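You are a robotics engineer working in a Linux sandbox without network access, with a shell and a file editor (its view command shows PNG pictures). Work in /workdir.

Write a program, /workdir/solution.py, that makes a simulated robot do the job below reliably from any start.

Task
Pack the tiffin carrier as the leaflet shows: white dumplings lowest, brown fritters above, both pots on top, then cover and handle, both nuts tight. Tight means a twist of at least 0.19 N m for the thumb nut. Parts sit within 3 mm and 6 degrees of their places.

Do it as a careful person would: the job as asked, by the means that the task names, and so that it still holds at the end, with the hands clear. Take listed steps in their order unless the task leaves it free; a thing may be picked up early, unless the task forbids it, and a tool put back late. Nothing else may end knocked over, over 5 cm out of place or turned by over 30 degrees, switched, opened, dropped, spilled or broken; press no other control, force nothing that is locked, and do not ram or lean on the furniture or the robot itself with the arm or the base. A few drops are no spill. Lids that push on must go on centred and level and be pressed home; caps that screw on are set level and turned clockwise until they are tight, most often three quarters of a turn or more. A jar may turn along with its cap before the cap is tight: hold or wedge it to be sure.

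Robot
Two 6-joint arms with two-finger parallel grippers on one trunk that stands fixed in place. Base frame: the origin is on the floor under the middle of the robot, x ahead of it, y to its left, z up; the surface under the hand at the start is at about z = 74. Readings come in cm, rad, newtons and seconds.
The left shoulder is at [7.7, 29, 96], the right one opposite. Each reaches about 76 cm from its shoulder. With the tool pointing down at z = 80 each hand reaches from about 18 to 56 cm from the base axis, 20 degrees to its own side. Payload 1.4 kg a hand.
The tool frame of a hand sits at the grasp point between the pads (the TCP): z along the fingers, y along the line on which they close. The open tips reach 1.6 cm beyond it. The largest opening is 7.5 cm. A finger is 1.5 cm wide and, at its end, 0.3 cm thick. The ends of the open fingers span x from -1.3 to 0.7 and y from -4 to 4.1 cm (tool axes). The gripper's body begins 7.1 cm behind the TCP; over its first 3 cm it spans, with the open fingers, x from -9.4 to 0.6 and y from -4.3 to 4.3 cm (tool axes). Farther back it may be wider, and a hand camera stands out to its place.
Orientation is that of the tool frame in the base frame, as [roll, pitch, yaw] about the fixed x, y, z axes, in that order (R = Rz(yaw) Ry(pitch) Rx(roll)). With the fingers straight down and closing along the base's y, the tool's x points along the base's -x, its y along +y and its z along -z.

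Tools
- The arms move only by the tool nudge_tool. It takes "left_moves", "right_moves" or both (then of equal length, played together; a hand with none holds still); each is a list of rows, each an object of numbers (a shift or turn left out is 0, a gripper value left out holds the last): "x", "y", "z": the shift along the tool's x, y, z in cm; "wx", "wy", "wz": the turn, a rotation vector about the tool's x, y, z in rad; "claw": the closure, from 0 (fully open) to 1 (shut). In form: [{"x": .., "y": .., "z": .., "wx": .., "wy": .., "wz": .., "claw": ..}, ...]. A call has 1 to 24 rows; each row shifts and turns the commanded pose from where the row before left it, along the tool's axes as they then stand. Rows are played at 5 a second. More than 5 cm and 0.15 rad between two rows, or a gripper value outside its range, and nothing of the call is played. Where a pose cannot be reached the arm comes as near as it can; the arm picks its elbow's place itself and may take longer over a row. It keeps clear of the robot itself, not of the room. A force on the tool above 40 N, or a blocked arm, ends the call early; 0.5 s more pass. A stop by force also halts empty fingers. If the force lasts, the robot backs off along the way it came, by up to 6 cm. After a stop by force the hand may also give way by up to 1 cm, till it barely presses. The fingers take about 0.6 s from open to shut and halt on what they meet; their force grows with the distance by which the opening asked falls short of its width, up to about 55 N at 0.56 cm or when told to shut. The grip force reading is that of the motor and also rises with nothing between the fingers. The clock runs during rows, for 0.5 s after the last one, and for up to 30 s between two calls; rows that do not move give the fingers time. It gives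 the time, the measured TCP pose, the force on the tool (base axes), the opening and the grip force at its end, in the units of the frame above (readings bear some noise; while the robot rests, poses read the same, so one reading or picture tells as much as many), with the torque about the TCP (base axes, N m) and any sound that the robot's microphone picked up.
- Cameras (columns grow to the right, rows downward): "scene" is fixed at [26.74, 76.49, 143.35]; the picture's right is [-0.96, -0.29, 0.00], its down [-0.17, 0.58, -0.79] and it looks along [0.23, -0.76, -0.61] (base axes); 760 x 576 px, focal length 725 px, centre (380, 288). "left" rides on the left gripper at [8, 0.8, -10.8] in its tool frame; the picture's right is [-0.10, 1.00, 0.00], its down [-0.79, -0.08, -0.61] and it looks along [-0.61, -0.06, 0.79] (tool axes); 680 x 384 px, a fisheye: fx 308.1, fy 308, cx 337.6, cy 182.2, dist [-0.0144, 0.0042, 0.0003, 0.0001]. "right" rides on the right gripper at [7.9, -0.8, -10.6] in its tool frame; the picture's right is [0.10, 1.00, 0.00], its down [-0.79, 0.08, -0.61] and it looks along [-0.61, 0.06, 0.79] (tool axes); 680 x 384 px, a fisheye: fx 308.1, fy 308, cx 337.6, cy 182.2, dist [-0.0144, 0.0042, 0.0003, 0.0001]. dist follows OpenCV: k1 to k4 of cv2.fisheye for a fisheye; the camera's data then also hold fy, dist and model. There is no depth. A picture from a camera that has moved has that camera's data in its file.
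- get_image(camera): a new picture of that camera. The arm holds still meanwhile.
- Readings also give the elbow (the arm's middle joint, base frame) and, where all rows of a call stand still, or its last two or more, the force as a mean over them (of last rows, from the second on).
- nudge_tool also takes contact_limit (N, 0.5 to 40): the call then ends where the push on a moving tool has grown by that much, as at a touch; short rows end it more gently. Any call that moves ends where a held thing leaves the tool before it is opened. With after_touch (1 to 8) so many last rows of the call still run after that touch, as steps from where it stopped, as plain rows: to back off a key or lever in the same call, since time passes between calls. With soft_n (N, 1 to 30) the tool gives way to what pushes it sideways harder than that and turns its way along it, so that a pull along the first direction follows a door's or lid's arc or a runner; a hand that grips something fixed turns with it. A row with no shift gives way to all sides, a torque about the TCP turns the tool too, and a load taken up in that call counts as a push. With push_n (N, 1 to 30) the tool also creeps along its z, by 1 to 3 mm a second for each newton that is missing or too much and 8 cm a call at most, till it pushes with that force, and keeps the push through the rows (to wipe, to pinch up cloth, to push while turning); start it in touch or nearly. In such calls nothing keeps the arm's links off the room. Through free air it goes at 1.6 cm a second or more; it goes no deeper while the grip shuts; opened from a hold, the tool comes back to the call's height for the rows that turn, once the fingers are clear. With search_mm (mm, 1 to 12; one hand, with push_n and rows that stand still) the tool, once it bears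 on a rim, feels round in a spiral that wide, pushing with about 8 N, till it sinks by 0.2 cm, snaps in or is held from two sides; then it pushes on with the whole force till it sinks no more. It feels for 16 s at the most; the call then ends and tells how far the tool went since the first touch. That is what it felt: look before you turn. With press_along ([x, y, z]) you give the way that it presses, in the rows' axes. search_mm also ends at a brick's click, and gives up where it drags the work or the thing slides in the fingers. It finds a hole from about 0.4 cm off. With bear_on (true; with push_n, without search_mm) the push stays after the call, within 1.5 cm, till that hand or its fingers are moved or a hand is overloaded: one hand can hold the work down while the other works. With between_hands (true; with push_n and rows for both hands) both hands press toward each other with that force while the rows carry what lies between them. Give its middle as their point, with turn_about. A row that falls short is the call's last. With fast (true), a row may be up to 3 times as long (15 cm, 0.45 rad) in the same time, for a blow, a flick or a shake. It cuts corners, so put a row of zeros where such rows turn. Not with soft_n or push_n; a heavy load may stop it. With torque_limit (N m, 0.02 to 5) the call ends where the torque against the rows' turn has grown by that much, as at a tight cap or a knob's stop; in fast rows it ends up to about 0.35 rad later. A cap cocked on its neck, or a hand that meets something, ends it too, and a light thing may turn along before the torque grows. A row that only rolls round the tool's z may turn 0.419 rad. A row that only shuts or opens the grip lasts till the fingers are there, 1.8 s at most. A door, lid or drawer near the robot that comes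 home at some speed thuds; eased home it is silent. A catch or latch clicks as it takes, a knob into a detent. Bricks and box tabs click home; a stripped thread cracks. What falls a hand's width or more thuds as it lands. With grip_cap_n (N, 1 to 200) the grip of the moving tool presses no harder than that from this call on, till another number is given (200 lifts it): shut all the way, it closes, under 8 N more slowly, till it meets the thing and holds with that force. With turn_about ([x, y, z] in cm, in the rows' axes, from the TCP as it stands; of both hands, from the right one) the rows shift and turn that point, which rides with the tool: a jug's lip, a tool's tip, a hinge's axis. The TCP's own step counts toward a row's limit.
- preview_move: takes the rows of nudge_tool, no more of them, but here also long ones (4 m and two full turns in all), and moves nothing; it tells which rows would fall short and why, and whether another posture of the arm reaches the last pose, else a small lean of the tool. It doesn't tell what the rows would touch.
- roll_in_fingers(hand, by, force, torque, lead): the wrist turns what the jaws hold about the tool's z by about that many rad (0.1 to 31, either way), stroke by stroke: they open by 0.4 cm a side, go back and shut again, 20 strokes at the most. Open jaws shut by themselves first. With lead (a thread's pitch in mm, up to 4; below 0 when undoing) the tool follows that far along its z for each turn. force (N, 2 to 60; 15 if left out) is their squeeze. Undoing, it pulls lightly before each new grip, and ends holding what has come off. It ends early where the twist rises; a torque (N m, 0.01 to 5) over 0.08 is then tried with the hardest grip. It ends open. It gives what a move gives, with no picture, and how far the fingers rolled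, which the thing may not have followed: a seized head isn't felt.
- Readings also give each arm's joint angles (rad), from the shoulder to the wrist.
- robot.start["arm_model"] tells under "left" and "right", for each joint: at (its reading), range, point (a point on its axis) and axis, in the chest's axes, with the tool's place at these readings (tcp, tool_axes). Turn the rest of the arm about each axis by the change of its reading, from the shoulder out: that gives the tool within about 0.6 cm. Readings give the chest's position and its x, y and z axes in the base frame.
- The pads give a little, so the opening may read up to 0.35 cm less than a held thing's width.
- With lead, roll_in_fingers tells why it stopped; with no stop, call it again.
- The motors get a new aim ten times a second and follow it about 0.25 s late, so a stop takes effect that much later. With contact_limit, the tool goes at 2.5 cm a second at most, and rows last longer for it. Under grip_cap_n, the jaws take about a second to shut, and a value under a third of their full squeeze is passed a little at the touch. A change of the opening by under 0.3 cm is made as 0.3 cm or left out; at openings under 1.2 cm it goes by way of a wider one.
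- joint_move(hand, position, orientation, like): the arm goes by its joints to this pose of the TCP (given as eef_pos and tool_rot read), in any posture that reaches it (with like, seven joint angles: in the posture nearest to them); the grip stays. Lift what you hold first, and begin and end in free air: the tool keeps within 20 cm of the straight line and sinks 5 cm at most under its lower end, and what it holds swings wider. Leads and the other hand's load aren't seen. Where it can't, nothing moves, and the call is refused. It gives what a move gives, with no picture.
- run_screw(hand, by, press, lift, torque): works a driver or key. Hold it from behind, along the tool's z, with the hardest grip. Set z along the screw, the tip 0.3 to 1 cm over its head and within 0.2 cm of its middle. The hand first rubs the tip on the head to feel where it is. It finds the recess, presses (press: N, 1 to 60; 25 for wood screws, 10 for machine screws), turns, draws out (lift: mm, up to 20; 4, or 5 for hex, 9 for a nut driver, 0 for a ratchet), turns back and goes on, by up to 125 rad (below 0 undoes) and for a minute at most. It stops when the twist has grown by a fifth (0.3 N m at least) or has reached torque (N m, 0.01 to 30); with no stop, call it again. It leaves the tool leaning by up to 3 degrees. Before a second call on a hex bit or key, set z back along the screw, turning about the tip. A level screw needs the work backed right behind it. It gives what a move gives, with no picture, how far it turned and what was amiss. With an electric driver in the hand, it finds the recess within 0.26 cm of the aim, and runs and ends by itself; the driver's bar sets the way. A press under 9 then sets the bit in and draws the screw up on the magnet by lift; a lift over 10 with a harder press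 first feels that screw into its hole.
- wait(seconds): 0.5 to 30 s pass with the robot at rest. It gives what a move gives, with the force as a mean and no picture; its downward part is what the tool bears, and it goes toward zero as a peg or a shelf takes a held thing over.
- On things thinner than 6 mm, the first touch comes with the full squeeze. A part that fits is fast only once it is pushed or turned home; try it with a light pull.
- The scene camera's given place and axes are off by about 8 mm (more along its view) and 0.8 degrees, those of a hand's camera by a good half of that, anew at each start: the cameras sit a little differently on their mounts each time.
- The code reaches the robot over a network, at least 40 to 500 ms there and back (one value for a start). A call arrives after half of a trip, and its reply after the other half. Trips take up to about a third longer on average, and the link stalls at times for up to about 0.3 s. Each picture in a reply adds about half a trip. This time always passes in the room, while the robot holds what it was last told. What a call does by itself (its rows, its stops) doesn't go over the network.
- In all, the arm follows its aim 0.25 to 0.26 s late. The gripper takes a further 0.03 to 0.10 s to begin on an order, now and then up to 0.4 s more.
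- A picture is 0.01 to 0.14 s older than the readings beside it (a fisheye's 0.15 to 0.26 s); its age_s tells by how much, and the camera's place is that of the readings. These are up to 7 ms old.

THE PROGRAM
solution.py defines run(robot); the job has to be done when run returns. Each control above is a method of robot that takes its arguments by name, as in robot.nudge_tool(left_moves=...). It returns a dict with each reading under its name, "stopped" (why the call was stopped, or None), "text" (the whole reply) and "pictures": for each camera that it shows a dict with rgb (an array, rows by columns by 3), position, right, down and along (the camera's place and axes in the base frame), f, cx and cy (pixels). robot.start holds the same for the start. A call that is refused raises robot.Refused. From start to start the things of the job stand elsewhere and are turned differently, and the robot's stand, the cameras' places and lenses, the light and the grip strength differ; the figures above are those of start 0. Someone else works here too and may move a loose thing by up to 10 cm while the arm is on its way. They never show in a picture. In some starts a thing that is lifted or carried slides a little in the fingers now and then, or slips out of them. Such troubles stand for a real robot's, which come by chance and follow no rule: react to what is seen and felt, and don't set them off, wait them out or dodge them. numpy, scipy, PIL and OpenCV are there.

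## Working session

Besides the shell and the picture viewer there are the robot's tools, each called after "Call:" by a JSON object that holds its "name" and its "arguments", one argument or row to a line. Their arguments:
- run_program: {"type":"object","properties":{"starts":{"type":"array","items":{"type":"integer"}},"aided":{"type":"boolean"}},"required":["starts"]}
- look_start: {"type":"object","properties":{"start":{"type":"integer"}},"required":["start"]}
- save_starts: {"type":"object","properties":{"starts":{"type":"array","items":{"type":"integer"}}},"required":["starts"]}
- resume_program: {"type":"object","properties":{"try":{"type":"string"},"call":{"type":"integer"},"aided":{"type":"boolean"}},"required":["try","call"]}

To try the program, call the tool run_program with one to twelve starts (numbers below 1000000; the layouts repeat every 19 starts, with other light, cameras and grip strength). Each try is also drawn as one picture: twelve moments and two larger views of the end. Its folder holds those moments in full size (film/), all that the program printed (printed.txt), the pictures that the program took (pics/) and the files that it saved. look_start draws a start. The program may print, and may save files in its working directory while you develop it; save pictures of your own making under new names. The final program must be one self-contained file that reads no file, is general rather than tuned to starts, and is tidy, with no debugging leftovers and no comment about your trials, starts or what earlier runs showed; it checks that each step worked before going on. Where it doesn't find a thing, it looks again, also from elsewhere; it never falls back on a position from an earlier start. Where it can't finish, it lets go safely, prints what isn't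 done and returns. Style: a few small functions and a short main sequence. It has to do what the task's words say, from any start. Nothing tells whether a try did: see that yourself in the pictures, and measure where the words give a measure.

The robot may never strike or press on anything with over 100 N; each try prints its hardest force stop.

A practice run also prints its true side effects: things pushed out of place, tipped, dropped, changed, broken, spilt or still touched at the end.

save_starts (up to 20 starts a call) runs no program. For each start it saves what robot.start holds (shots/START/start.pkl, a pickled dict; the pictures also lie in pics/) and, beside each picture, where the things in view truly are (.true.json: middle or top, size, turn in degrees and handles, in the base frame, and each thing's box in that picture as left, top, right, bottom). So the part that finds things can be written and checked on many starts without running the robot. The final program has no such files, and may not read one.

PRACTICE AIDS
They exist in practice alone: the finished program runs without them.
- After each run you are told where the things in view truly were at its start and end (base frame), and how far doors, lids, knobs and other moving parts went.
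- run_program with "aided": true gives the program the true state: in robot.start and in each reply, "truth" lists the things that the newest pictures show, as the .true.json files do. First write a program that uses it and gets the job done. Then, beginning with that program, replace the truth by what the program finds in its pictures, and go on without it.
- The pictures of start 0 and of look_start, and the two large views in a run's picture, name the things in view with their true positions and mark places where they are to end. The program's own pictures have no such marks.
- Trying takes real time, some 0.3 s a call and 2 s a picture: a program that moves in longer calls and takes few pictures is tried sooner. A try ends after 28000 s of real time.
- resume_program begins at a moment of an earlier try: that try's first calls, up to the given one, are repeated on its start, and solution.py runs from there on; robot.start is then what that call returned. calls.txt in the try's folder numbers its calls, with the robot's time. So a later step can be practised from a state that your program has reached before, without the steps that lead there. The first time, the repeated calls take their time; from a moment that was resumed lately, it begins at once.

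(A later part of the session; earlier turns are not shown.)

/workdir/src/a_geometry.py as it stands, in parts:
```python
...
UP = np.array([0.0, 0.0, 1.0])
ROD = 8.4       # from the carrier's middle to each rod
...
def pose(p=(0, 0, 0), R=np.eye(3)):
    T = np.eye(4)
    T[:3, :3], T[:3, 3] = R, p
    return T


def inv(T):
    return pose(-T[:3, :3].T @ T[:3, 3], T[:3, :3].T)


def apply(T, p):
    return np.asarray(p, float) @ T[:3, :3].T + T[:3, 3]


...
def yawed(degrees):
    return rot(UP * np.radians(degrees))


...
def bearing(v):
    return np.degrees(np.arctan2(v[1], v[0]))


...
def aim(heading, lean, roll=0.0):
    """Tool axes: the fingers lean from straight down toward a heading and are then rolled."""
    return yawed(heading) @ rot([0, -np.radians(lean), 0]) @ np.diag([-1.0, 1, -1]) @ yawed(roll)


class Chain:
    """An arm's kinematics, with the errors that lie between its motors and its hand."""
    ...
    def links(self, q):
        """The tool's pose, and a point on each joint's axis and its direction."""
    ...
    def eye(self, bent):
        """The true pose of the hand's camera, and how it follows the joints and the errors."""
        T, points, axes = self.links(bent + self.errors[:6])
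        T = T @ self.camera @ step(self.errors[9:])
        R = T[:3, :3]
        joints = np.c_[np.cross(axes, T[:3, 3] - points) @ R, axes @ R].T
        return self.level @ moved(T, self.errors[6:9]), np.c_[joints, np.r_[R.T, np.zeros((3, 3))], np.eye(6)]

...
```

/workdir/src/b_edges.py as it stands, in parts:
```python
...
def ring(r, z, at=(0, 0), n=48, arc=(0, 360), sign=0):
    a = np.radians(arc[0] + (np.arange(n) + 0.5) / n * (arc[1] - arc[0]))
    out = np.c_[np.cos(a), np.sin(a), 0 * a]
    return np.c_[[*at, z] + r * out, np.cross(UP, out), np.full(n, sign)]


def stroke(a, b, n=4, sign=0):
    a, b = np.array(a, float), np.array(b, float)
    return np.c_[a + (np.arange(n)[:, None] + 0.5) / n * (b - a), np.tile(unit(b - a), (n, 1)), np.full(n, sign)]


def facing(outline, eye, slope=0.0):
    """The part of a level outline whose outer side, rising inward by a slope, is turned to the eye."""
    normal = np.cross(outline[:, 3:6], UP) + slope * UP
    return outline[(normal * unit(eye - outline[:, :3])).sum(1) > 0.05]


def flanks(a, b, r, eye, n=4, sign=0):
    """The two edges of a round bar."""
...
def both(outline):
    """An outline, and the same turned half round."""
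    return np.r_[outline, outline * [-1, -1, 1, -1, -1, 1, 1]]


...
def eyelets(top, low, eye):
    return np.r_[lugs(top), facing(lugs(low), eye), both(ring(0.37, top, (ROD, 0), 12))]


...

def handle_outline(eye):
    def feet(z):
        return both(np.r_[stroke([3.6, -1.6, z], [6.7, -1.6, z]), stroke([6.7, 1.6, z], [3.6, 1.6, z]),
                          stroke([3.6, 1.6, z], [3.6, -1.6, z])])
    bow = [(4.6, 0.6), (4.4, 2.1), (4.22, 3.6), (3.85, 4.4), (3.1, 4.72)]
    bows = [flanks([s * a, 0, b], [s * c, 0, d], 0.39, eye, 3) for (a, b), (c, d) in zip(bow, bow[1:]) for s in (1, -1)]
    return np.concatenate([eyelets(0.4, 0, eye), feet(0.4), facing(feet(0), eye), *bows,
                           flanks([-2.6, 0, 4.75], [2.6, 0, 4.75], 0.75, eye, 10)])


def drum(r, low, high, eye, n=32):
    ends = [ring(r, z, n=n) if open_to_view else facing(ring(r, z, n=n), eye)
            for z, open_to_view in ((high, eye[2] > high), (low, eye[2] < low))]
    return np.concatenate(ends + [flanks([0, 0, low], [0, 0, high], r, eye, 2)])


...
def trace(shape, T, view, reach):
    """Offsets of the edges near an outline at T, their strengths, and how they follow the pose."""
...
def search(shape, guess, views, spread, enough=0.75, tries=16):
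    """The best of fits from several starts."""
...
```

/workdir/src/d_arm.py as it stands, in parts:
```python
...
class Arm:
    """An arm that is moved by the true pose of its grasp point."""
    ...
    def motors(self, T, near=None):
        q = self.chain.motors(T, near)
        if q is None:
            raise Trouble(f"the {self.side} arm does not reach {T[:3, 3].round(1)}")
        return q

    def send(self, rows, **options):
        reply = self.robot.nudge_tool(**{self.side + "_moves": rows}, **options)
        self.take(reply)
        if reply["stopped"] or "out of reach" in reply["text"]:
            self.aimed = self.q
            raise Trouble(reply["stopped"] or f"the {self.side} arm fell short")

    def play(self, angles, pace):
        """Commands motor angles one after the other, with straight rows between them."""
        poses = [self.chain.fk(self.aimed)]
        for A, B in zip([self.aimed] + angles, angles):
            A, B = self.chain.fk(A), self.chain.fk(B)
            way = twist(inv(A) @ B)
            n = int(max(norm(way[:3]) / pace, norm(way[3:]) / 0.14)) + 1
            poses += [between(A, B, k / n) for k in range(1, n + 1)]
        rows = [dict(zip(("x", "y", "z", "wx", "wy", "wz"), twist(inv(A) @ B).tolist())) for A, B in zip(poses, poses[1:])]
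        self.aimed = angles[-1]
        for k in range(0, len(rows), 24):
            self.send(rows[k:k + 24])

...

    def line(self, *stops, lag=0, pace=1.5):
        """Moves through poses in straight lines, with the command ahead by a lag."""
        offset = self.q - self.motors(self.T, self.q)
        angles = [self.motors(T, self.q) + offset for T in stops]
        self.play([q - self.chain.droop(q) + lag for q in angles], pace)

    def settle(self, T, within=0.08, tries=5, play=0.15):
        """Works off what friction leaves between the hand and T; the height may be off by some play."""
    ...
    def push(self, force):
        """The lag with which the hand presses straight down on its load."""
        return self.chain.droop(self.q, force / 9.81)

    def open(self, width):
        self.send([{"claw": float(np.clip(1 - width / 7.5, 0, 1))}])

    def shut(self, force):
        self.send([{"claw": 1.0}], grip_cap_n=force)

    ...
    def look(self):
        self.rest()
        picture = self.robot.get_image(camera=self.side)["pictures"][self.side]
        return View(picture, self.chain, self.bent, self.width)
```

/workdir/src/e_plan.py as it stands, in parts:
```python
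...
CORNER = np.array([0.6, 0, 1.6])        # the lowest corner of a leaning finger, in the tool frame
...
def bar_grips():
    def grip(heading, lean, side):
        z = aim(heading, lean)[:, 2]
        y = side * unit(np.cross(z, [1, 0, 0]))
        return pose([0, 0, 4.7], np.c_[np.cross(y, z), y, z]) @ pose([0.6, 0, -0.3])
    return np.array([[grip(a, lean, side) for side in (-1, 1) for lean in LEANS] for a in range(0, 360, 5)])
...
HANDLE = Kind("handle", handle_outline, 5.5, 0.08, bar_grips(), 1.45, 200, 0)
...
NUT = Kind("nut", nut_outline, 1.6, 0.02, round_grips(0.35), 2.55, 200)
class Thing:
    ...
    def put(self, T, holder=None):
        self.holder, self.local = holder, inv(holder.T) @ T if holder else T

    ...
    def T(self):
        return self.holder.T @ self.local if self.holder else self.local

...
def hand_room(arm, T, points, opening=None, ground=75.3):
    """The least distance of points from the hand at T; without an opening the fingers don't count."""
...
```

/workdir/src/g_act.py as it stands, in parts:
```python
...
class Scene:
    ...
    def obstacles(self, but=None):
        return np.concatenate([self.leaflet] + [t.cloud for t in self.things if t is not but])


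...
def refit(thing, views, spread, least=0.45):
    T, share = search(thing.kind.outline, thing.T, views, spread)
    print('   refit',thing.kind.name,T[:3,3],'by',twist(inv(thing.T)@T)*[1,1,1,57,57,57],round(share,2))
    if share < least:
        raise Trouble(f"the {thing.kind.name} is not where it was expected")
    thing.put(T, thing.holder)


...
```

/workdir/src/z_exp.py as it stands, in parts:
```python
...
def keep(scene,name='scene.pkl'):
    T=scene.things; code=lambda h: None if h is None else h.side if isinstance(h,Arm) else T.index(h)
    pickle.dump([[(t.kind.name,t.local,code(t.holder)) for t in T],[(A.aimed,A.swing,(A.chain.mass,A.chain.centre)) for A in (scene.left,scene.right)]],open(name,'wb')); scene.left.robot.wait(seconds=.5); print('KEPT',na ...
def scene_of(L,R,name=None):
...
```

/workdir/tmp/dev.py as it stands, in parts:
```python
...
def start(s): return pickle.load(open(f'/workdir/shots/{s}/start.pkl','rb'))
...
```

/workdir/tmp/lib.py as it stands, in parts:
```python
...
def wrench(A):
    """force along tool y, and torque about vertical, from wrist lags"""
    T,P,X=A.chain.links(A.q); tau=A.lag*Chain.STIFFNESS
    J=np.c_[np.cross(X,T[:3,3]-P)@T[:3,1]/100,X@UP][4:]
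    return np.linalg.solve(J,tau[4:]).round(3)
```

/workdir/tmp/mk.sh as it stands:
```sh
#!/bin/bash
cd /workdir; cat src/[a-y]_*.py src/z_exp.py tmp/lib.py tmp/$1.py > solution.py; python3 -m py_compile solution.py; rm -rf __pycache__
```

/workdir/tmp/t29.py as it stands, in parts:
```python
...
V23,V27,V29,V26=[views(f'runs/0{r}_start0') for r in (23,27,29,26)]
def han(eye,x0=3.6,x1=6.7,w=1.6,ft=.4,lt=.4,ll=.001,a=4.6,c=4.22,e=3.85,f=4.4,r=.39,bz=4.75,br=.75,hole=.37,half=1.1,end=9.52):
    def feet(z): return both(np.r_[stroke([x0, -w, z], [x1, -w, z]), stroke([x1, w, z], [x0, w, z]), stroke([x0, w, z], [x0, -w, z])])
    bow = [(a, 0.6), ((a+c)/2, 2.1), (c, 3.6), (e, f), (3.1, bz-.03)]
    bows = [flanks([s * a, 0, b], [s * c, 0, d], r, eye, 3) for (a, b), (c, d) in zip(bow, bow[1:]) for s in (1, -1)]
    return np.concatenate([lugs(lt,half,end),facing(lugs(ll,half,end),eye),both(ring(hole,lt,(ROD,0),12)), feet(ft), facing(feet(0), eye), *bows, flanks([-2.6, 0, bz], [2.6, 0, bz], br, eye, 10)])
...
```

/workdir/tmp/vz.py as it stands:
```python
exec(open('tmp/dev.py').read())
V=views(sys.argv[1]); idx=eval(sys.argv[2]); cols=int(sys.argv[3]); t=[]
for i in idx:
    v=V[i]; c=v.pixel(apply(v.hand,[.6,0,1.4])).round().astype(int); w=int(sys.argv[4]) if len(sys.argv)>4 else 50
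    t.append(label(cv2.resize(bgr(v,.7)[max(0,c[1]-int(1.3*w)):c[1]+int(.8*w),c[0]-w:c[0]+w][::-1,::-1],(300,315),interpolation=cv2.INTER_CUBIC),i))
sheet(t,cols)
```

View /workdir/tmp/sheet.png

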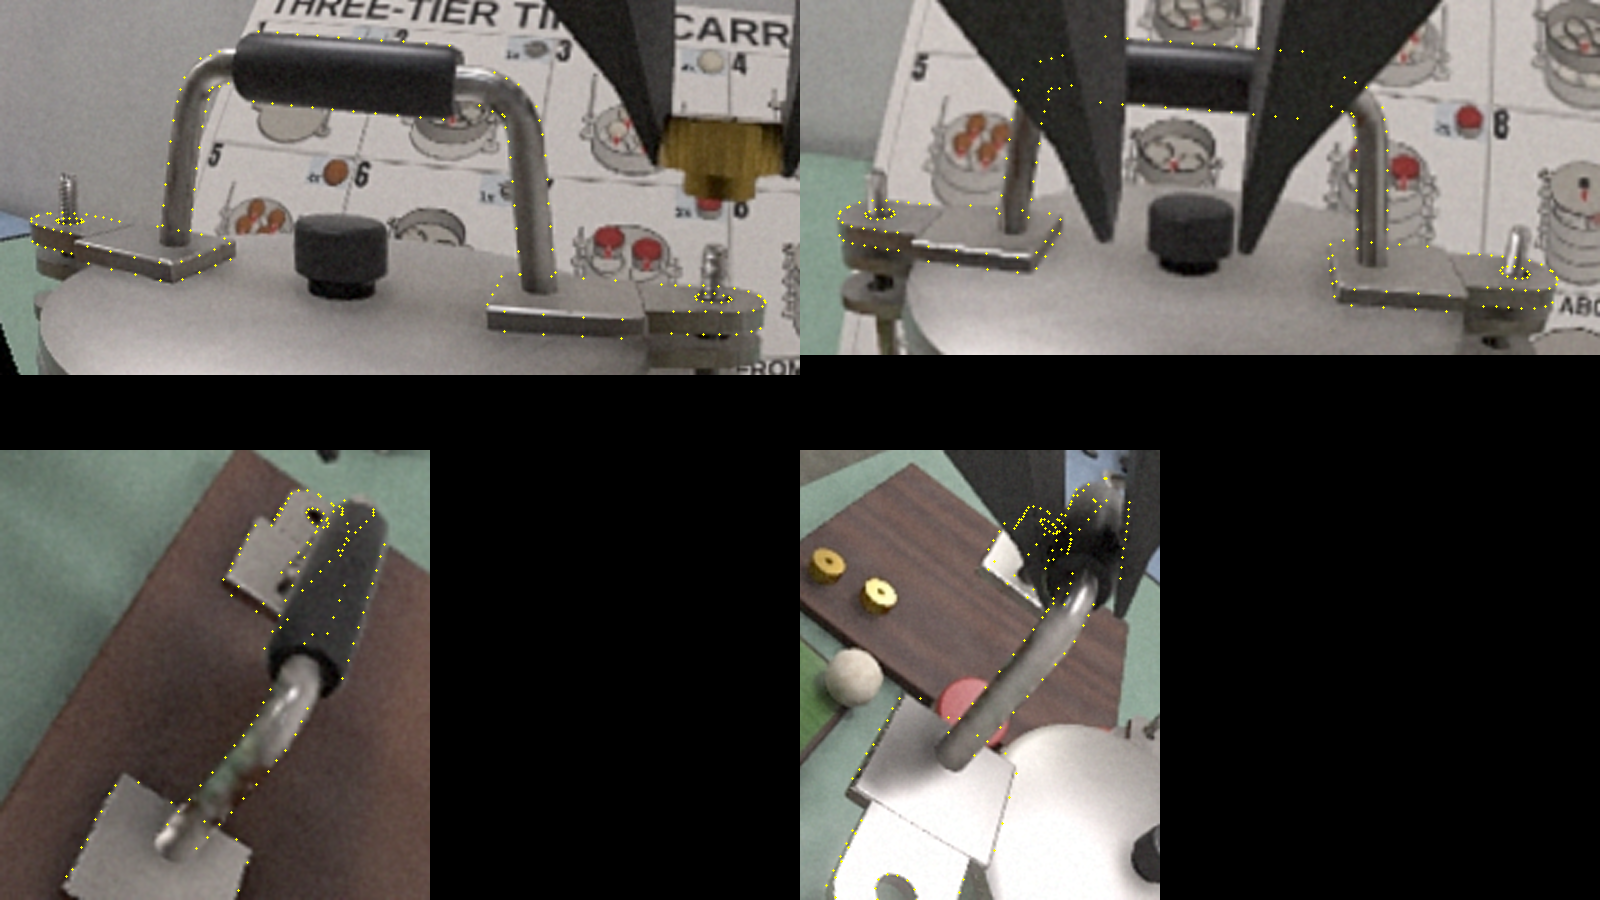

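```bash
cd /workdir; python3 - <<'EOF'
s=open('tmp/t29.py').read()
s=s.replace("x1=6.7,","x1=6.95,bx=2.75,").replace("lt=.4,ll=.001,a=4.6,c=4.22,e=3.85,f=4.4,r=.39,bz=4.75,br=.75,hole=.37","lt=.46,ll=-.02,a=4.57,c=4.19,e=3.93,f=4.46,r=.38,bz=4.78,br=.78,hole=.4")
s=s.replace("stroke([x0, w, z], [x0, -w, z])])","stroke([x0, w, z], [x0, -w, z],6),stroke([x1,-w,z],[x1,-1.15,z],2),stroke([x1,1.15,z],[x1,w,z],2)])")
s=s.replace("*bows,","*bows, ring(br-.03,np.sign(eye[0])*bx,(bz,0),12)[:,[2,1,0,5,4,3,6]],")
open('tmp/t29.py','w').write(s)
EOF
python3 tmp/t29.py | tail -8
```

```text
{'x0': (3.611, 0.007), 'x1': (6.788, 0.008), 'bx': (2.605, 0.012), 'w': (1.613, 0.006), 'ft': (0.408, 0.007), 'lt': (0.457, 0.007), 'll': (-0.032, 0.009), 'a': (4.571, 0.01), 'c': (4.185, 0.01), 'e': (3.926, 0.022), 'f': (4.463, 0.02), 'r': (0.38, 0.002), 'bz': (4.772, 0.009), 'br': (0.773, 0.004), 'hole': (0.399, 0.005), 'half': (1.125, 0.005), 'end': (9.522, 0.013)} med 0.26 897
[65.26 -9.85 89.32] 0.2 0.7980295566502463
[65.25 -9.9  89.37] 0.2 0.7607655502392344
[65.25 -9.87 89.31] 0.4 0.8364779874213837
[ 60.3  -30.29  74.93] 1.2 0.6583850931677019
[ 60.27 -30.09  78.55] 0.4 0.6464646464646465
[ 55.46 -11.07  93.82] 0.7 0.7058823529411765
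[ 54.82 -11.34  93.71] 0.4 0.7333333333333333
```

```bash
cd /workdir; python3 - <<'EOF'
s=open('src/b_edges.py').read()
a=s.index('def handle_outline'); b=s.index('def drum(')
s=s[:a]+'''def handle_outline(eye):
    def feet(z):
        corners = [(6.8, 1.15), (6.8, 1.6), (3.6, 1.6), (3.6, -1.6), (6.8, -1.6), (6.8, -1.15)]
        return both(np.concatenate([stroke([*a, z], [*b, z], n) for a, b, n in zip(corners, corners[1:], (2, 5, 6, 5, 2))]))
    bow = [(4.57, 0.6), (4.38, 2.1), (4.19, 3.6), (3.93, 4.46), (3.1, 4.74)]
    bows = [flanks([s * a, 0, b], [s * c, 0, d], 0.38, eye, 3) for (a, b), (c, d) in zip(bow, bow[1:]) for s in (1, -1)]
    end = ring(0.74, 2.6 * np.sign(eye[0]), (4.77, 0), 12)[:, [2, 1, 0, 5, 4, 3, 6]]
    return np.concatenate([eyelets(0.46, 0, eye), feet(0.41), facing(feet(0), eye), *bows, end,
                           flanks([-2.6, 0, 4.77], [2.6, 0, 4.77], 0.775, eye, 10)])


'''+s[b:]
s=s.replace("both(ring(0.37, top, (ROD, 0), 12))","both(ring(0.38, top, (ROD, 0), 12))")
open('src/b_edges.py','w').write(s)
s=open('src/e_plan.py').read()
s=s.replace("pose([0, 0, 4.7], np.c_","pose([0, 0, 4.77], np.c_")
open('src/e_plan.py','w').write(s)
EOF
cat > tmp/x14.py <<'EOF'

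SHOW=['nut']; NEAR=25
def main(robot,L,R):
    sc=scene_of(L,R,'031_start0/s8.pkl'); C=sc.carrier; nut=[t for t in sc.things if t.kind is NUT][0]
    C.put(pose([64.9,-10.7,73.95],yawed(-88.5)))
    H=[t for t in sc.things if t.kind is HANDLE][0]; H.local=pose([0,0,15.37])
    nut.local=pose([ROD,0,16.1])
    rod=min([apply(C.T,[x,0,15.83]) for x in(ROD,-ROD)],key=lambda p:p[1]); print('rod',rod)
    def hand(h,z=0): return pose(rod+z*UP,yawed(h))@pose([.6,0,.4],aim(0,64))@pose(-CORNER)
    print([(h,round(float(hand_room(R,hand(h),sc.obstacles(nut),3.8)),1)) for h in range(-30,20,5)])
    def st(tag,h): return f'{tag} {(R.T[:3,3]-hand(h)[:3,3]).round(2)} {np.degrees(R.lag).round(1)} {wrench(R)}'
    hi,lo=60,-8
    R.line(hand(0,.3))
    for k in range(17):
        R.line(*[hand(h,.1) for h in np.linspace(lo,hi,10)[1:]]); R.settle(hand(hi,.1),.2,3,.1)
        R.shut(10)
        if k%2==0: refit(nut,[R.look()],[.2,.2,.2,.5,.5,.1],0); rod[:2]=nut.T[:2,3]
        o=[]
        for a,b in zip(np.linspace(hi,lo,4),np.linspace(hi,lo,4)[1:]):
            R.line(*[hand(h,.1) for h in np.linspace(a,b,5)[1:]]); o.append(wrench(R)[1])
        print(R.robot.n,k,np.round(o,2),st('',b))
        R.open(3.8)
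    keep(sc,'s9.pkl')
EOF
tmp/mk.sh x14
```

```text
(no output)
```

Call:
{"name": "resume_program", "arguments": {
  "try": "031_start0",
  "call": 397,
  "aided": true
}}

```text
start 0: the program ran to its end; ended at 754 s after 126 calls; force stops 0; side effects: carrier nut is still touched; picture: runs/032_start0/film.png
truly, at the start (base frame, cm): tiffin carrier middle [65.3, -10.2, 82.5], turned -83.0 degrees; four-well tier middle [70.2, 28.3, 77.4], turned -128.0 degrees; rice dumpling middle [50.7, 2.0, 76.4], turned 171.0 degrees; rice dumpling middle [48.7, -6.4, 76.4], turned -90.0 degrees; rice dumpling middle [51.7, -13.1, 76.4], turned 3.0 degrees; rice dumpling middle [48.7, -19.2, 76.4], turned -90.0 degrees; four-well tier middle [46.2, 24.5, 77.5], turned -86.0 degrees; unniyappam fritter middle [39.7, 1.5, 76.4], turned 55.0 degrees; unniyappam fritter middle [42.3, -6.4, 76.4], turned -90.0 degrees; unniyappam fritter middle [42.3, -12.8, 76.4], turned -90.0 degrees; unniyappam fritter middle [39.7, -18.2, 76.4], turned 85.0 degrees; two-well tier middle [67.1, -50.5, 77.5], turned -131.0 degrees; chutney pot middle [68.8, 9.4, 77.0], turned -74.0 degrees; chutney pot middle [58.3, 5.4, 76.5], turned -28.0 degrees; carrier cover middle [42.8, -45.3, 76.4], turned 105.0 degrees; carrying handle middle [60.1, -30.3, 78.0], turned 0.0 degrees
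truly, at the end (base frame, cm): tiffin carrier middle [63.7, -12.3, 82.5], turned -96.0 degrees; four-well tier middle [63.6, -12.3, 81.7], turned 84.0 degrees; rice dumpling middle [50.7, 2.0, 76.4], turned 171.0 degrees; rice dumpling middle [48.7, -6.4, 76.4], turned -90.0 degrees; rice dumpling middle [51.7, -13.1, 76.4], turned 3.0 degrees; rice dumpling middle [48.7, -19.2, 76.4], turned -90.0 degrees; four-well tier middle [63.6, -12.3, 77.1], turned -96.0 degrees; unniyappam fritter middle [39.7, 1.5, 76.4], turned 55.0 degrees; unniyappam fritter middle [42.3, -6.4, 76.4], turned -90.0 degrees; unniyappam fritter middle [42.3, -12.8, 76.4], turned -90.0 degrees; unniyappam fritter middle [39.7, -18.2, 76.4], turned 85.0 degrees; two-well tier middle [63.7, -12.3, 86.3], turned -95.0 degrees; chutney pot middle [68.8, 9.4, 77.0], turned -74.0 degrees; chutney pot middle [58.3, 5.4, 76.5], turned -28.0 degrees; carrier cover middle [63.8, -12.4, 89.8], turned 84.0 degrees; carrying handle middle [63.7, -12.2, 92.2], turned 84.0 degrees
```

```bash
cd /workdir; grep -v ^snap runs/032_start0/out.txt | cut -c1-250 | head -58; python3 tmp/vz.py runs/032_start0 "range(1,9)" 4
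```

```text
rod [ 65.12 -19.1   89.78]
[(-30, 0.1), (-25, 0.4), (-20, 0.4), (-15, 0.3), (-10, 0.5), (-5, 0.6), (0, 0.8), (5, 0.8), (10, 0.8), (15, 0.8)]
   refit nut [ 65.15 -18.94  90.19] by [-0.16  0.03  0.14  0.03  0.04 -0.  ] 0.6
12 0 [-0.29 -0.37 -0.34]  [-0.13 -0.1   0.05] [ 0.4  0.5 -1.3  1.4  1.3  0.9] [ 0.5  -0.34]
19 1 [-0.31 -0.34 -0.28]  [-0.04 -0.11  0.22] [ 0.4  0.5 -1.1  1.4  1.3  0.7] [ 0.22 -0.28]
   refit nut [ 65.19 -18.83  90.21] by [-0.11  0.05  0.02  0.   -0.03  0.  ] 0.61
29 2 [-0.23 -0.28 -0.36]  [-0.22 -0.27 -0.32] [ 0.5  0.3 -1.6  1.5  1.5  0.9] [ 0.42 -0.35]
37 3 [-0.33 -0.34 -0.31]  [-0.09 -0.32 -0.12] [ 0.5  0.3 -1.2  1.2  1.   0.9] [ 0.66 -0.31]
   refit nut [ 65.12 -18.75  90.2 ] by [-0.08 -0.07 -0.01 -0.07 -0.01  0.  ] 0.65
47 4 [-0.26 -0.31 -0.41]  [-0.   -0.5  -0.05] [ 0.7  0.3 -1.6  2.2  1.2  1.2] [ 1.03 -0.41]
54 5 [-0.34 -0.27 -0.36]  [ 0.02 -0.6   0.03] [ 0.8  0.4 -1.7  2.3  1.   1. ] [ 0.9  -0.36]
   refit nut [ 65.08 -18.76  90.16] by [ 0.   -0.04 -0.04 -0.08  0.06  0.  ] 0.6
64 6 [-0.35 -0.24 -0.35]  [-0.   -0.6  -0.07] [ 0.8  0.3 -1.5  1.9  1.   1. ] [ 0.86 -0.35]
72 7 [-0.4  -0.33 -0.35]  [ 0.08 -0.8  -0.03] [ 1.   0.3 -1.3  1.7  1.1  1. ] [ 0.79 -0.35]
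   refit nut [ 64.98 -18.82  90.2 ] by [ 0.06 -0.09  0.04 -0.01  0.2   0.  ] 0.6
82 8 [-0.37 -0.32 -0.34]  [ 0.12 -0.88  0.01] [ 1.   0.2 -1.3  2.2  0.6  1. ] [ 1.25 -0.34]
90 9 [-0.41 -0.37 -0.32]  [ 0.11 -0.98 -0.07] [ 1.   0.2 -1.4  2.2  0.5  1. ] [ 1.27 -0.32]
   refit nut [ 64.74 -18.83  90.25] by [-0.   -0.24  0.05  0.    0.16  0.  ] 0.51
99 10 [-0.4  -0.4  -0.35]  [ 0.15 -1.12 -0.13] [ 1.2  0.1 -1.4  2.2  0.6  1.1] [ 1.33 -0.35]
106 11 [-0.47 -0.44 -0.47]  [ 0.19 -1.29  0.01] [ 1.3  0.2 -1.6  2.7  0.4  1.6] [ 2.16 -0.47]
   refit nut [ 64.47 -18.87  90.29] by [ 0.04 -0.27  0.04  0.    0.05 -0.  ] 0.39
115 12 [-0.41 -0.47 -0.4 ]  [ 0.28 -1.48  0.11] [ 1.4  0.1 -1.1  2.1  0.   1.4] [ 2.23 -0.4 ]
122 13 [-0.35 -0.44 -0.44]  [ 0.25 -1.71 -0.13] [ 1.6 -0.  -1.3  2.2  0.1  1.5] [ 2.32 -0.44]
   STOP 126 stopped in row 1 (right hand): the held thing left the tool; the commanded pose is now the measured one
    126 stopped in row 1 (right hand): the held thing left the tool; the commanded pose is now the measured one
Traceback (most recent call last):
  File "solution.py", line 1140, in run
    try: main(*setup(robot,START))
         ~~~~^^^^^^^^^^^^^^^^^^^^^
  File "solution.py", line 1192, in main
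    R.shut(10)
    ~~~~~~^^^^
  File "solution.py", line 636, in shut
    self.send([{"claw": 1.0}], grip_cap_n=force)
    ~~~~~~~~~^^^^^^^^^^^^^^^^^^^^^^^^^^^^^^^^^^^
  File "solution.py", line 581, in send
    raise Trouble(reply["stopped"] or f"the {self.side} arm fell short")
<run_path>.Trouble: stopped in row 1 (right hand): the held thing left the tool; the commanded pose is now the measured oneTraceback (most recent call last):
  File "/workdir/tmp/vz.py", line 4, in <module>
    v=V[i]; c=v.pixel(apply(v.hand,[.6,0,1.4])).round().astype(int); w=int(sys.argv[4]) if len(sys.argv)>4 else 50
      ~^^^
IndexError: list index out of range
```

View /workdir/tmp/sheet.png

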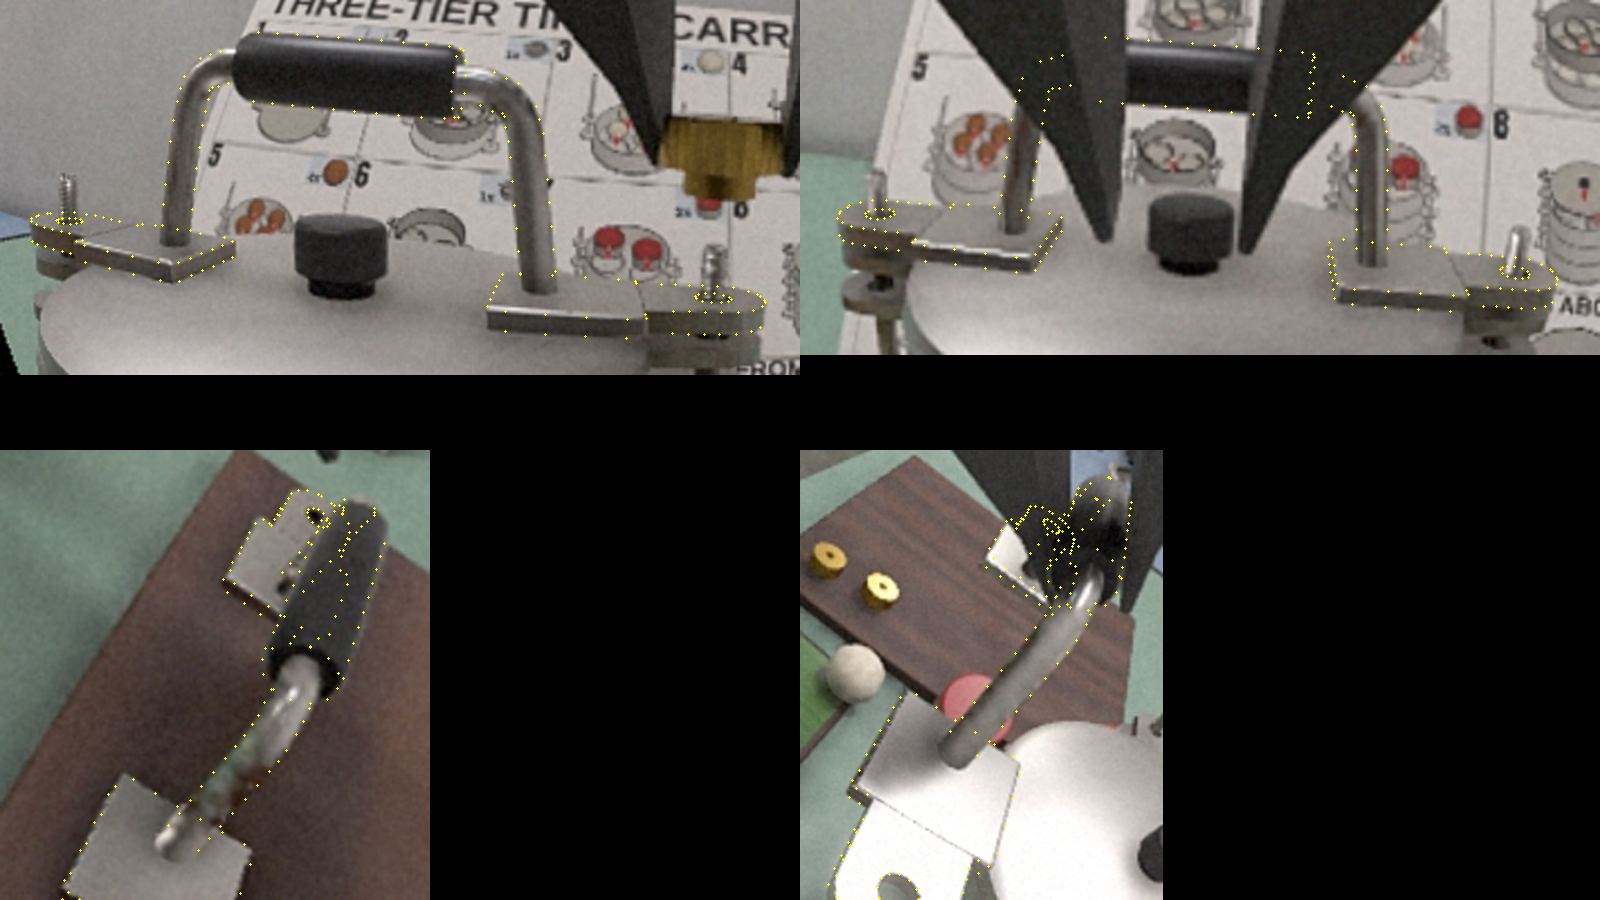

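```bash
cd /workdir; python3 tmp/vz.py runs/032_start0 "[0,2,4,6]" 4; cat > tmp/t30.py <<'EOF'
exec(open('tmp/dev.py').read())
class Rb: start=start(0)
R=Arm(Rb,'right'); E=pickle.load(open('tmp/err0.pkl','rb')); R.chain.errors=E['right']; R.chain.level=E['level']
rod=np.array([65.12,-19,89.78])
def hand(h,z=0): return pose(rod+z*UP,yawed(h))@pose([.6,0,.4],aim(0,64))@pose(-CORNER)
for h in (60,26,-8):
    q=R.motors(hand(h)); T,P,X=R.chain.links(q); p=apply(T,[.3,0,1]); J=np.c_[np.cross(X,p-P)/100,X]
    C=J.T@np.diag(1/Chain.STIFFNESS)@J; print(h,np.degrees(q).round(0),'free-pivot stiffness N/cm',(1/np.linalg.eigvalsh(C[:3,:3])/100).round(1),'rigid',(np.linalg.eigvalsh(np.linalg.inv(C)[:3,:3])/100).round(1))
for lag in ([0.4,0.5,-1.3,1.4,1.3,0.9],[0.8,0.4,-1.7,2.3,1.,1.],[1.4,0.1,-1.1,2.1,0.,1.4]):
    print('on the nut',np.linalg.solve(J,np.radians(lag)*Chain.STIFFNESS))
dq=R.motors(hand(-8))-R.motors(hand(-6)); print(np.degrees(dq))
print('friction .3deg',np.linalg.solve(J,np.radians(.3)*np.sign(dq)*Chain.STIFFNESS))
EOF
python3 tmp/t30.py; sed -n 5,14p runs/032_start0/trace.txt
```

```text
60 [ -1.  47.  69.  15.  38. -40.] free-pivot stiffness N/cm [5.8 1.3 1. ] rigid [ 3.1  4.6 71.8]
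26 [  6.  35.  96. -16.  72. -10.] free-pivot stiffness N/cm [12.2  1.3  0.8] rigid [ 4.2  5.1 36.2]
-8 [ 16.  35.  95. -15. 111.  10.] free-pivot stiffness N/cm [11.6  1.3  0.8] rigid [ 4.1  5.1 36.9]
on the nut [12.31  5.69  2.53 -0.49  2.63 -1.43]
on the nut [14.94  7.74  4.18 -0.63  3.56 -1.79]
on the nut [ 8.45  7.36  3.43 -0.49  2.47 -1.45]
[ 0.54  0.35 -0.71  0.8   2.24  1.27]
friction .3deg [ 3.51  2.17  0.14 -0.2   0.62 -0.47]
5 play/line r 1 [ 64.56 -19.33  92.68] lag [-0.28 -0.64  0.01] [-0.1  0.   0.2] F [-0.2, -0.1, 0.1] M [-0.03, -0.01, 0.04] w 3.74 0.1
6 shut/main r 1 [ 64.53 -19.35  92.63] lag [-0.31 -0.66 -0.04] [-0.   0.1  0.3] F [-14.2, 1.0, 0.2] M [0.08, -0.15, -0.03] w 2.62 11.3
10 play/line r 4 [ 64.38 -19.26  93.  ] lag [-0.04 -0.25  0.03] [ 0.1 -0.3  0.9] F [5.9, -0.4, 0.2] M [-0.03, 0.12, 0.08] w 2.62 11.9
11 play/line r 4 [ 64.25 -18.98  93.09] lag [-0.05 -0.18 -0.  ] [-0.3 -0.2  1.2] F [0.6, 0.3, 1.5] M [0.04, -0.03, 0.12] w 2.62 11.8
12 play/line r 4 [ 64.12 -18.7   92.97] lag [-0.13 -0.1  -0.04] [-0.1 -0.3  1.2] F [-0.7, -1.5, -0.1] M [0.0, -0.1, 0.14] w 2.62 11.4
13 open/main r 1 [ 64.12 -18.88  92.96] lag [-0.13 -0.28 -0.05] [-0.1 -0.1  0.9] F [-1.7, -0.1, -0.8] M [0.06, -0.03, 0.05] w 3.84 0.1
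14 play/line r 9 [ 64.45 -19.6   92.88] lag [-0.21 -0.3   0.2 ] [-0.3 -0.5 -0.2] F [-9.2, 1.4, -0.6] M [0.01, -0.07, -0.06] w 3.84 0.0
15 play/line r 1 [ 64.61 -19.39  92.63] lag [-0.26 -0.35  0.05] [-0.3 -0.4  0. ] F [-1.8, -0.1, 0.8] M [-0.03, 0.04, 0.04] w 3.84 0.0
16 shut/main r 1 [ 64.6  -19.41  92.76] lag [-0.27 -0.37  0.18] [-0.2 -0.   0.3] F [-1.3, 0.1, 0.3] M [-0.04, -0.07, -0.03] w 2.66 6.1
17 play/line r 4 [ 64.41 -19.37  93.07] lag [-0.04 -0.19  0.1 ] [ 0.1 -0.4  1.1] F [5.5, -0.8, -0.1] M [-0.03, 0.16, 0.06] w 2.66 6.6
```

View /workdir/tmp/sheet.png

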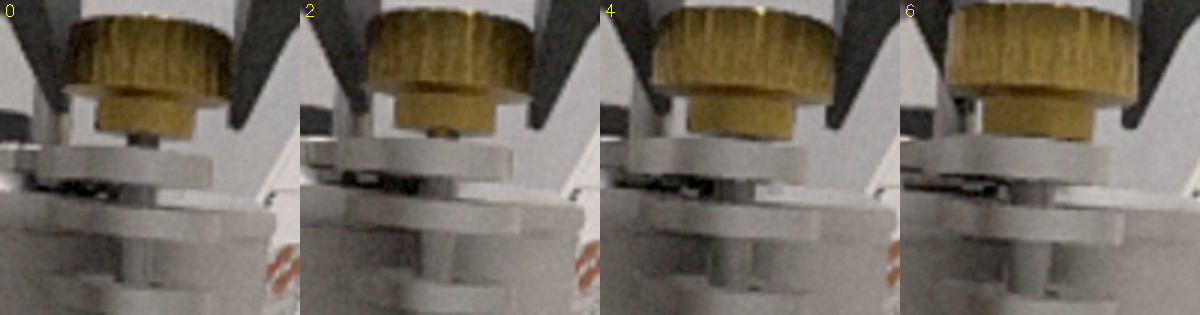

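```bash
cd /workdir; for r in 031 032; do python3 - <<EOF
import re
o=[]
for l in open('runs/${r}_start0/trace.txt'):
    m=re.search(r'F (\[.*?\]) M (\[.*?\]) w (\S+) (\S+)',l); F,M=eval(m[1]),eval(m[2]); w=float(m[3])
    if 'shut' in l: o=[l.split()[0],m[4]]
    elif 'open' in l and o: print(*o); o=[]
    elif o and w<3: o.append(f'| {F[0]:5.1f} {F[1]:4.1f} {F[2]:4.1f} Mz {M[2]:.2f} g {m[4]}')
EOF
done
```

```text
8 6.1 |   1.2 -1.4  1.0 Mz 0.06 g 5.8 | -12.0 -4.9 -1.8 Mz 0.07 g 6.1
16 8.9 |   8.1 -0.3  0.3 Mz 0.12 g 9.3 | -10.9 -6.6 -0.7 Mz 0.14 g 8.7
22 9.7 |   6.7  0.8  0.5 Mz 0.12 g 6.7 |  -8.1 -4.2 -0.5 Mz 0.10 g 6.5
30 9.0 |  -0.6 -0.8  1.9 Mz 0.03 g 8.8 | -11.4 -6.1 -0.9 Mz 0.10 g 8.0
35 6.8 |   2.6  0.0  0.5 Mz 0.07 g 4.7 |  -3.3 -2.6 -0.2 Mz 0.10 g 5.3
43 8.4 |   5.7  1.1  0.7 Mz 0.11 g 8.1 |  -4.5 -4.8 -1.8 Mz 0.14 g 8.2
49 5.8 |  11.0  1.4 -2.6 Mz 0.17 g 6.8 |  -4.3 -3.6 -0.2 Mz 0.15 g 6.1
57 6.7 |   9.1  2.1  0.3 Mz 0.13 g 7.2 |  -8.4 -5.5 -0.6 Mz 0.09 g 6.8
63 6.9 |  -4.9 -1.5 -0.8 Mz 0.14 g 5.4 |  -7.4 -4.5 -0.1 Mz 0.12 g 5.2
71 7.0 |   4.2  0.0  0.5 Mz 0.12 g 7.6 |  -9.8 -6.7 -1.3 Mz 0.13 g 7.5
77 6.8 |   8.3  0.7 -0.6 Mz 0.14 g 5.5 |  -4.8 -4.1 -1.2 Mz 0.10 g 5.9
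86 7.0 |   2.8  0.3  0.7 Mz 0.09 g 6.9 |  -3.0 -3.8 -2.2 Mz 0.12 g 7.5
92 6.2 |   4.7  0.3  2.0 Mz 0.07 g 6.9 |  -8.3 -6.7  0.4 Mz 0.10 g 7.4
100 10.4 |   8.4  0.4 -1.6 Mz 0.15 g 10.6 |  -7.8 -6.1 -2.5 Mz 0.11 g 10.1
6 11.3 |   5.9 -0.4  0.2 Mz 0.08 g 11.9 |   0.6  0.3  1.5 Mz 0.12 g 11.8 |  -0.7 -1.5 -0.1 Mz 0.14 g 11.4
16 6.1 |   5.5 -0.8 -0.1 Mz 0.06 g 6.6 |   2.0 -0.3  0.7 Mz 0.09 g 6.2 |  -1.0 -1.3 -4.0 Mz 0.15 g 6.6
24 9.2 |   8.0 -0.4  1.0 Mz 0.10 g 8.9 |   4.8 -0.7 -1.6 Mz 0.13 g 8.7 |  -2.9 -1.7 -1.6 Mz 0.05 g 8.7
34 11.2 |   6.1  0.6  0.0 Mz 0.04 g 10.3 |   3.2  0.1  0.0 Mz 0.08 g 10.7 |  -5.0 -2.8 -4.5 Mz 0.06 g 10.8
42 11.2 |   9.6 -0.6  0.8 Mz 0.11 g 9.1 |   4.3  0.9 -0.1 Mz 0.12 g 8.9 |   0.1 -0.5 -1.2 Mz 0.11 g 8.7
51 11.4 |   7.3  0.6  0.7 Mz 0.10 g 9.5 |  -4.1 -1.1  1.2 Mz 0.06 g 9.7 |  -1.4 -2.3 -3.0 Mz 0.11 g 9.6
59 13.6 |   5.1 -0.2  0.2 Mz 0.09 g 13.0 |   2.5 -0.3 -1.0 Mz 0.07 g 12.8 |  -6.4 -4.7 -2.0 Mz 0.11 g 12.8
69 7.1 |   6.5  0.5 -0.4 Mz 0.04 g 6.2 |   2.4  0.3  0.9 Mz 0.04 g 10.7 |  -2.3 -1.3 -2.3 Mz 0.12 g 10.6
77 12.9 |  -2.4 -0.9 -0.9 Mz 0.08 g 12.4 |  13.3  0.9 -2.3 Mz 0.11 g 12.3 |  -2.6 -2.3 -2.3 Mz 0.07 g 10.3
87 7.6 |  12.3 -0.9 -1.0 Mz 0.16 g 7.8 |   1.8 -0.1 -3.2 Mz 0.10 g 7.4 |  -5.2 -2.9 -1.4 Mz 0.07 g 6.4
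94 9.1 |  -1.8  0.7 -1.7 Mz 0.03 g 8.1 |  10.5  1.3 -1.7 Mz -0.06 g 8.1 |  -0.6 -1.9 -0.4 Mz 0.07 g 7.8
103 12.2 |  -1.1  0.4 -3.6 Mz 0.09 g 10.2 |   0.3 -1.6 -0.4 Mz 0.13 g 10.1 |   2.6 -2.0 -1.9 Mz 0.09 g 10.5
110 12.1 |  -3.0  0.5 -1.1 Mz 0.01 g 12.1 |   9.8  0.3 -0.5 Mz 0.11 g 10.8 |  -6.1 -4.2 -0.9 Mz 0.12 g 11.3
119 13.7 |  12.4  0.2 -1.1 Mz 0.16 g 13.3 |   6.1 -0.7 -0.6 Mz 0.13 g 13.1 |   2.6 -3.3  1.0 Mz 0.14 g 12.6
```

```bash
cd /workdir; python3 - <<'EOF'
s=open('src/d_arm.py').read()
s=s.replace("def play(self, angles, pace):","def play(self, angles, pace, **options):").replace("self.send(rows[k:k + 24])","self.send(rows[k:k + 24], **options)")
s=s.replace("def line(self, *stops, lag=0, pace=1.5):","def line(self, *stops, lag=0, pace=1.5, **options):").replace("for q in angles], pace)","for q in angles], pace, **options)")
open('src/d_arm.py','w').write(s)
EOF
cat > tmp/x14.py <<'EOF'

SHOW=['tiffin']; NEAR=25
def about(p,deg): return pose(p,yawed(deg))@pose(-p)
def main(robot,L,R):
    sc=scene_of(L,R,'031_start0/s8.pkl'); C=sc.carrier
    rod=np.array([64.95,-19.1,89.78])
    def hand(h,z=0): return pose(rod+z*UP,yawed(h))@pose([.6,0,.4],aim(0,64))@pose(-CORNER)
    def rd(): r=R.reply; return f"F {r['right_wrist_force']} M {r['right_ft_torque']} g {r['right_finger_force']} lag {np.degrees(R.lag).round(1)}"
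    hi,lo=50,-8
    R.line(hand(0,.3))
    for k in range(26):
        R.line(*[hand(h,.1) for h in np.linspace(bearing(R.T[:3,2]),hi,9)[1:]]); R.settle(hand(hi,.1),.25,2,.1)
        R.shut(20); A=R.T; rod-=A[:3,1]*(A[:3,1]@(rod+UP-A[:3,3]))*[1,1,0]
        try: R.line(*[about(rod,a)@A for a in np.linspace(0,lo-hi,9)[1:]],lag=R.push(1),torque_limit=.15)
        except Trouble: print('stop at',bearing(R.T[:3,2]),rd()); break
        B=R.T; n=np.array([A[:3,1],B[:3,1]]); d=np.linalg.solve(n[:,:2],[n[0]@(A[:3,3]-rod-UP),n[1]@(B[:3,3]-rod-UP)]); rod[:2]+=.7*d
        print(R.robot.n,k,rod,d,rd())
        if k%8==0: R.look()
        R.open(3.7)
    R.look(); keep(sc,'s9.pkl')
    R.shut(200); A=R.T; h0=bearing(A[:3,2])
    for a in range(3,min(46,int(h0+12)),3):
        R.line(about(rod,-a)@A); print(a,round(h0-bearing(R.T[:3,2]),1),R.T[:3,3]-(about(rod,-a)@A)[:3,3],rd())
        if a%12==0: R.look()
EOF
tmp/mk.sh x14
```

```text
(no output)
```

Call:
{"name": "resume_program", "arguments": {
  "try": "031_start0",
  "call": 397,
  "aided": true
}}

```text
start 0: the program ran to its end; ended at 851 s after 157 calls; force stops 0; side effects: carrier nut is still touched; picture: runs/033_start0/film.png
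truly, at the start (base frame, cm): tiffin carrier middle [65.3, -10.2, 82.5], turned -83.0 degrees; four-well tier middle [70.2, 28.3, 77.4], turned -128.0 degrees; rice dumpling middle [50.7, 2.0, 76.4], turned 171.0 degrees; rice dumpling middle [48.7, -6.4, 76.4], turned -90.0 degrees; rice dumpling middle [51.7, -13.1, 76.4], turned 3.0 degrees; rice dumpling middle [48.7, -19.2, 76.4], turned -90.0 degrees; four-well tier middle [46.2, 24.5, 77.5], turned -86.0 degrees; unniyappam fritter middle [39.7, 1.5, 76.4], turned 55.0 degrees; unniyappam fritter middle [42.3, -6.4, 76.4], turned -90.0 degrees; unniyappam fritter middle [42.3, -12.8, 76.4], turned -90.0 degrees; unniyappam fritter middle [39.7, -18.2, 76.4], turned 85.0 degrees; two-well tier middle [67.1, -50.5, 77.5], turned -131.0 degrees; chutney pot middle [68.8, 9.4, 77.0], turned -74.0 degrees; chutney pot middle [58.3, 5.4, 76.5], turned -28.0 degrees; carrier cover middle [42.8, -45.3, 76.4], turned 105.0 degrees; carrying handle middle [60.1, -30.3, 78.0], turned 0.0 degrees
truly, at the end (base frame, cm): tiffin carrier middle [64.7, -11.6, 82.5], turned -92.0 degrees; four-well tier middle [64.6, -11.7, 81.7], turned 89.0 degrees; rice dumpling middle [50.7, 2.0, 76.4], turned 171.0 degrees; rice dumpling middle [48.7, -6.4, 76.4], turned -90.0 degrees; rice dumpling middle [51.7, -13.1, 76.4], turned 3.0 degrees; rice dumpling middle [48.7, -19.2, 76.4], turned -90.0 degrees; four-well tier middle [64.6, -11.6, 77.1], turned -91.0 degrees; unniyappam fritter middle [39.7, 1.5, 76.4], turned 55.0 degrees; unniyappam fritter middle [42.3, -6.4, 76.4], turned -90.0 degrees; unniyappam fritter middle [42.3, -12.8, 76.4], turned -90.0 degrees; unniyappam fritter middle [39.7, -18.2, 76.4], turned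 85.0 degrees; two-well tier middle [64.7, -11.7, 86.3], turned -91.0 degrees; chutney pot middle [68.8, 9.4, 77.0], turned -74.0 degrees; chutney pot middle [58.3, 5.4, 76.5], turned -28.0 degrees; carrier cover middle [64.7, -11.7, 89.8], turned 88.0 degrees; carrying handle middle [64.5, -11.8, 92.3], turned 89.0 degrees
```

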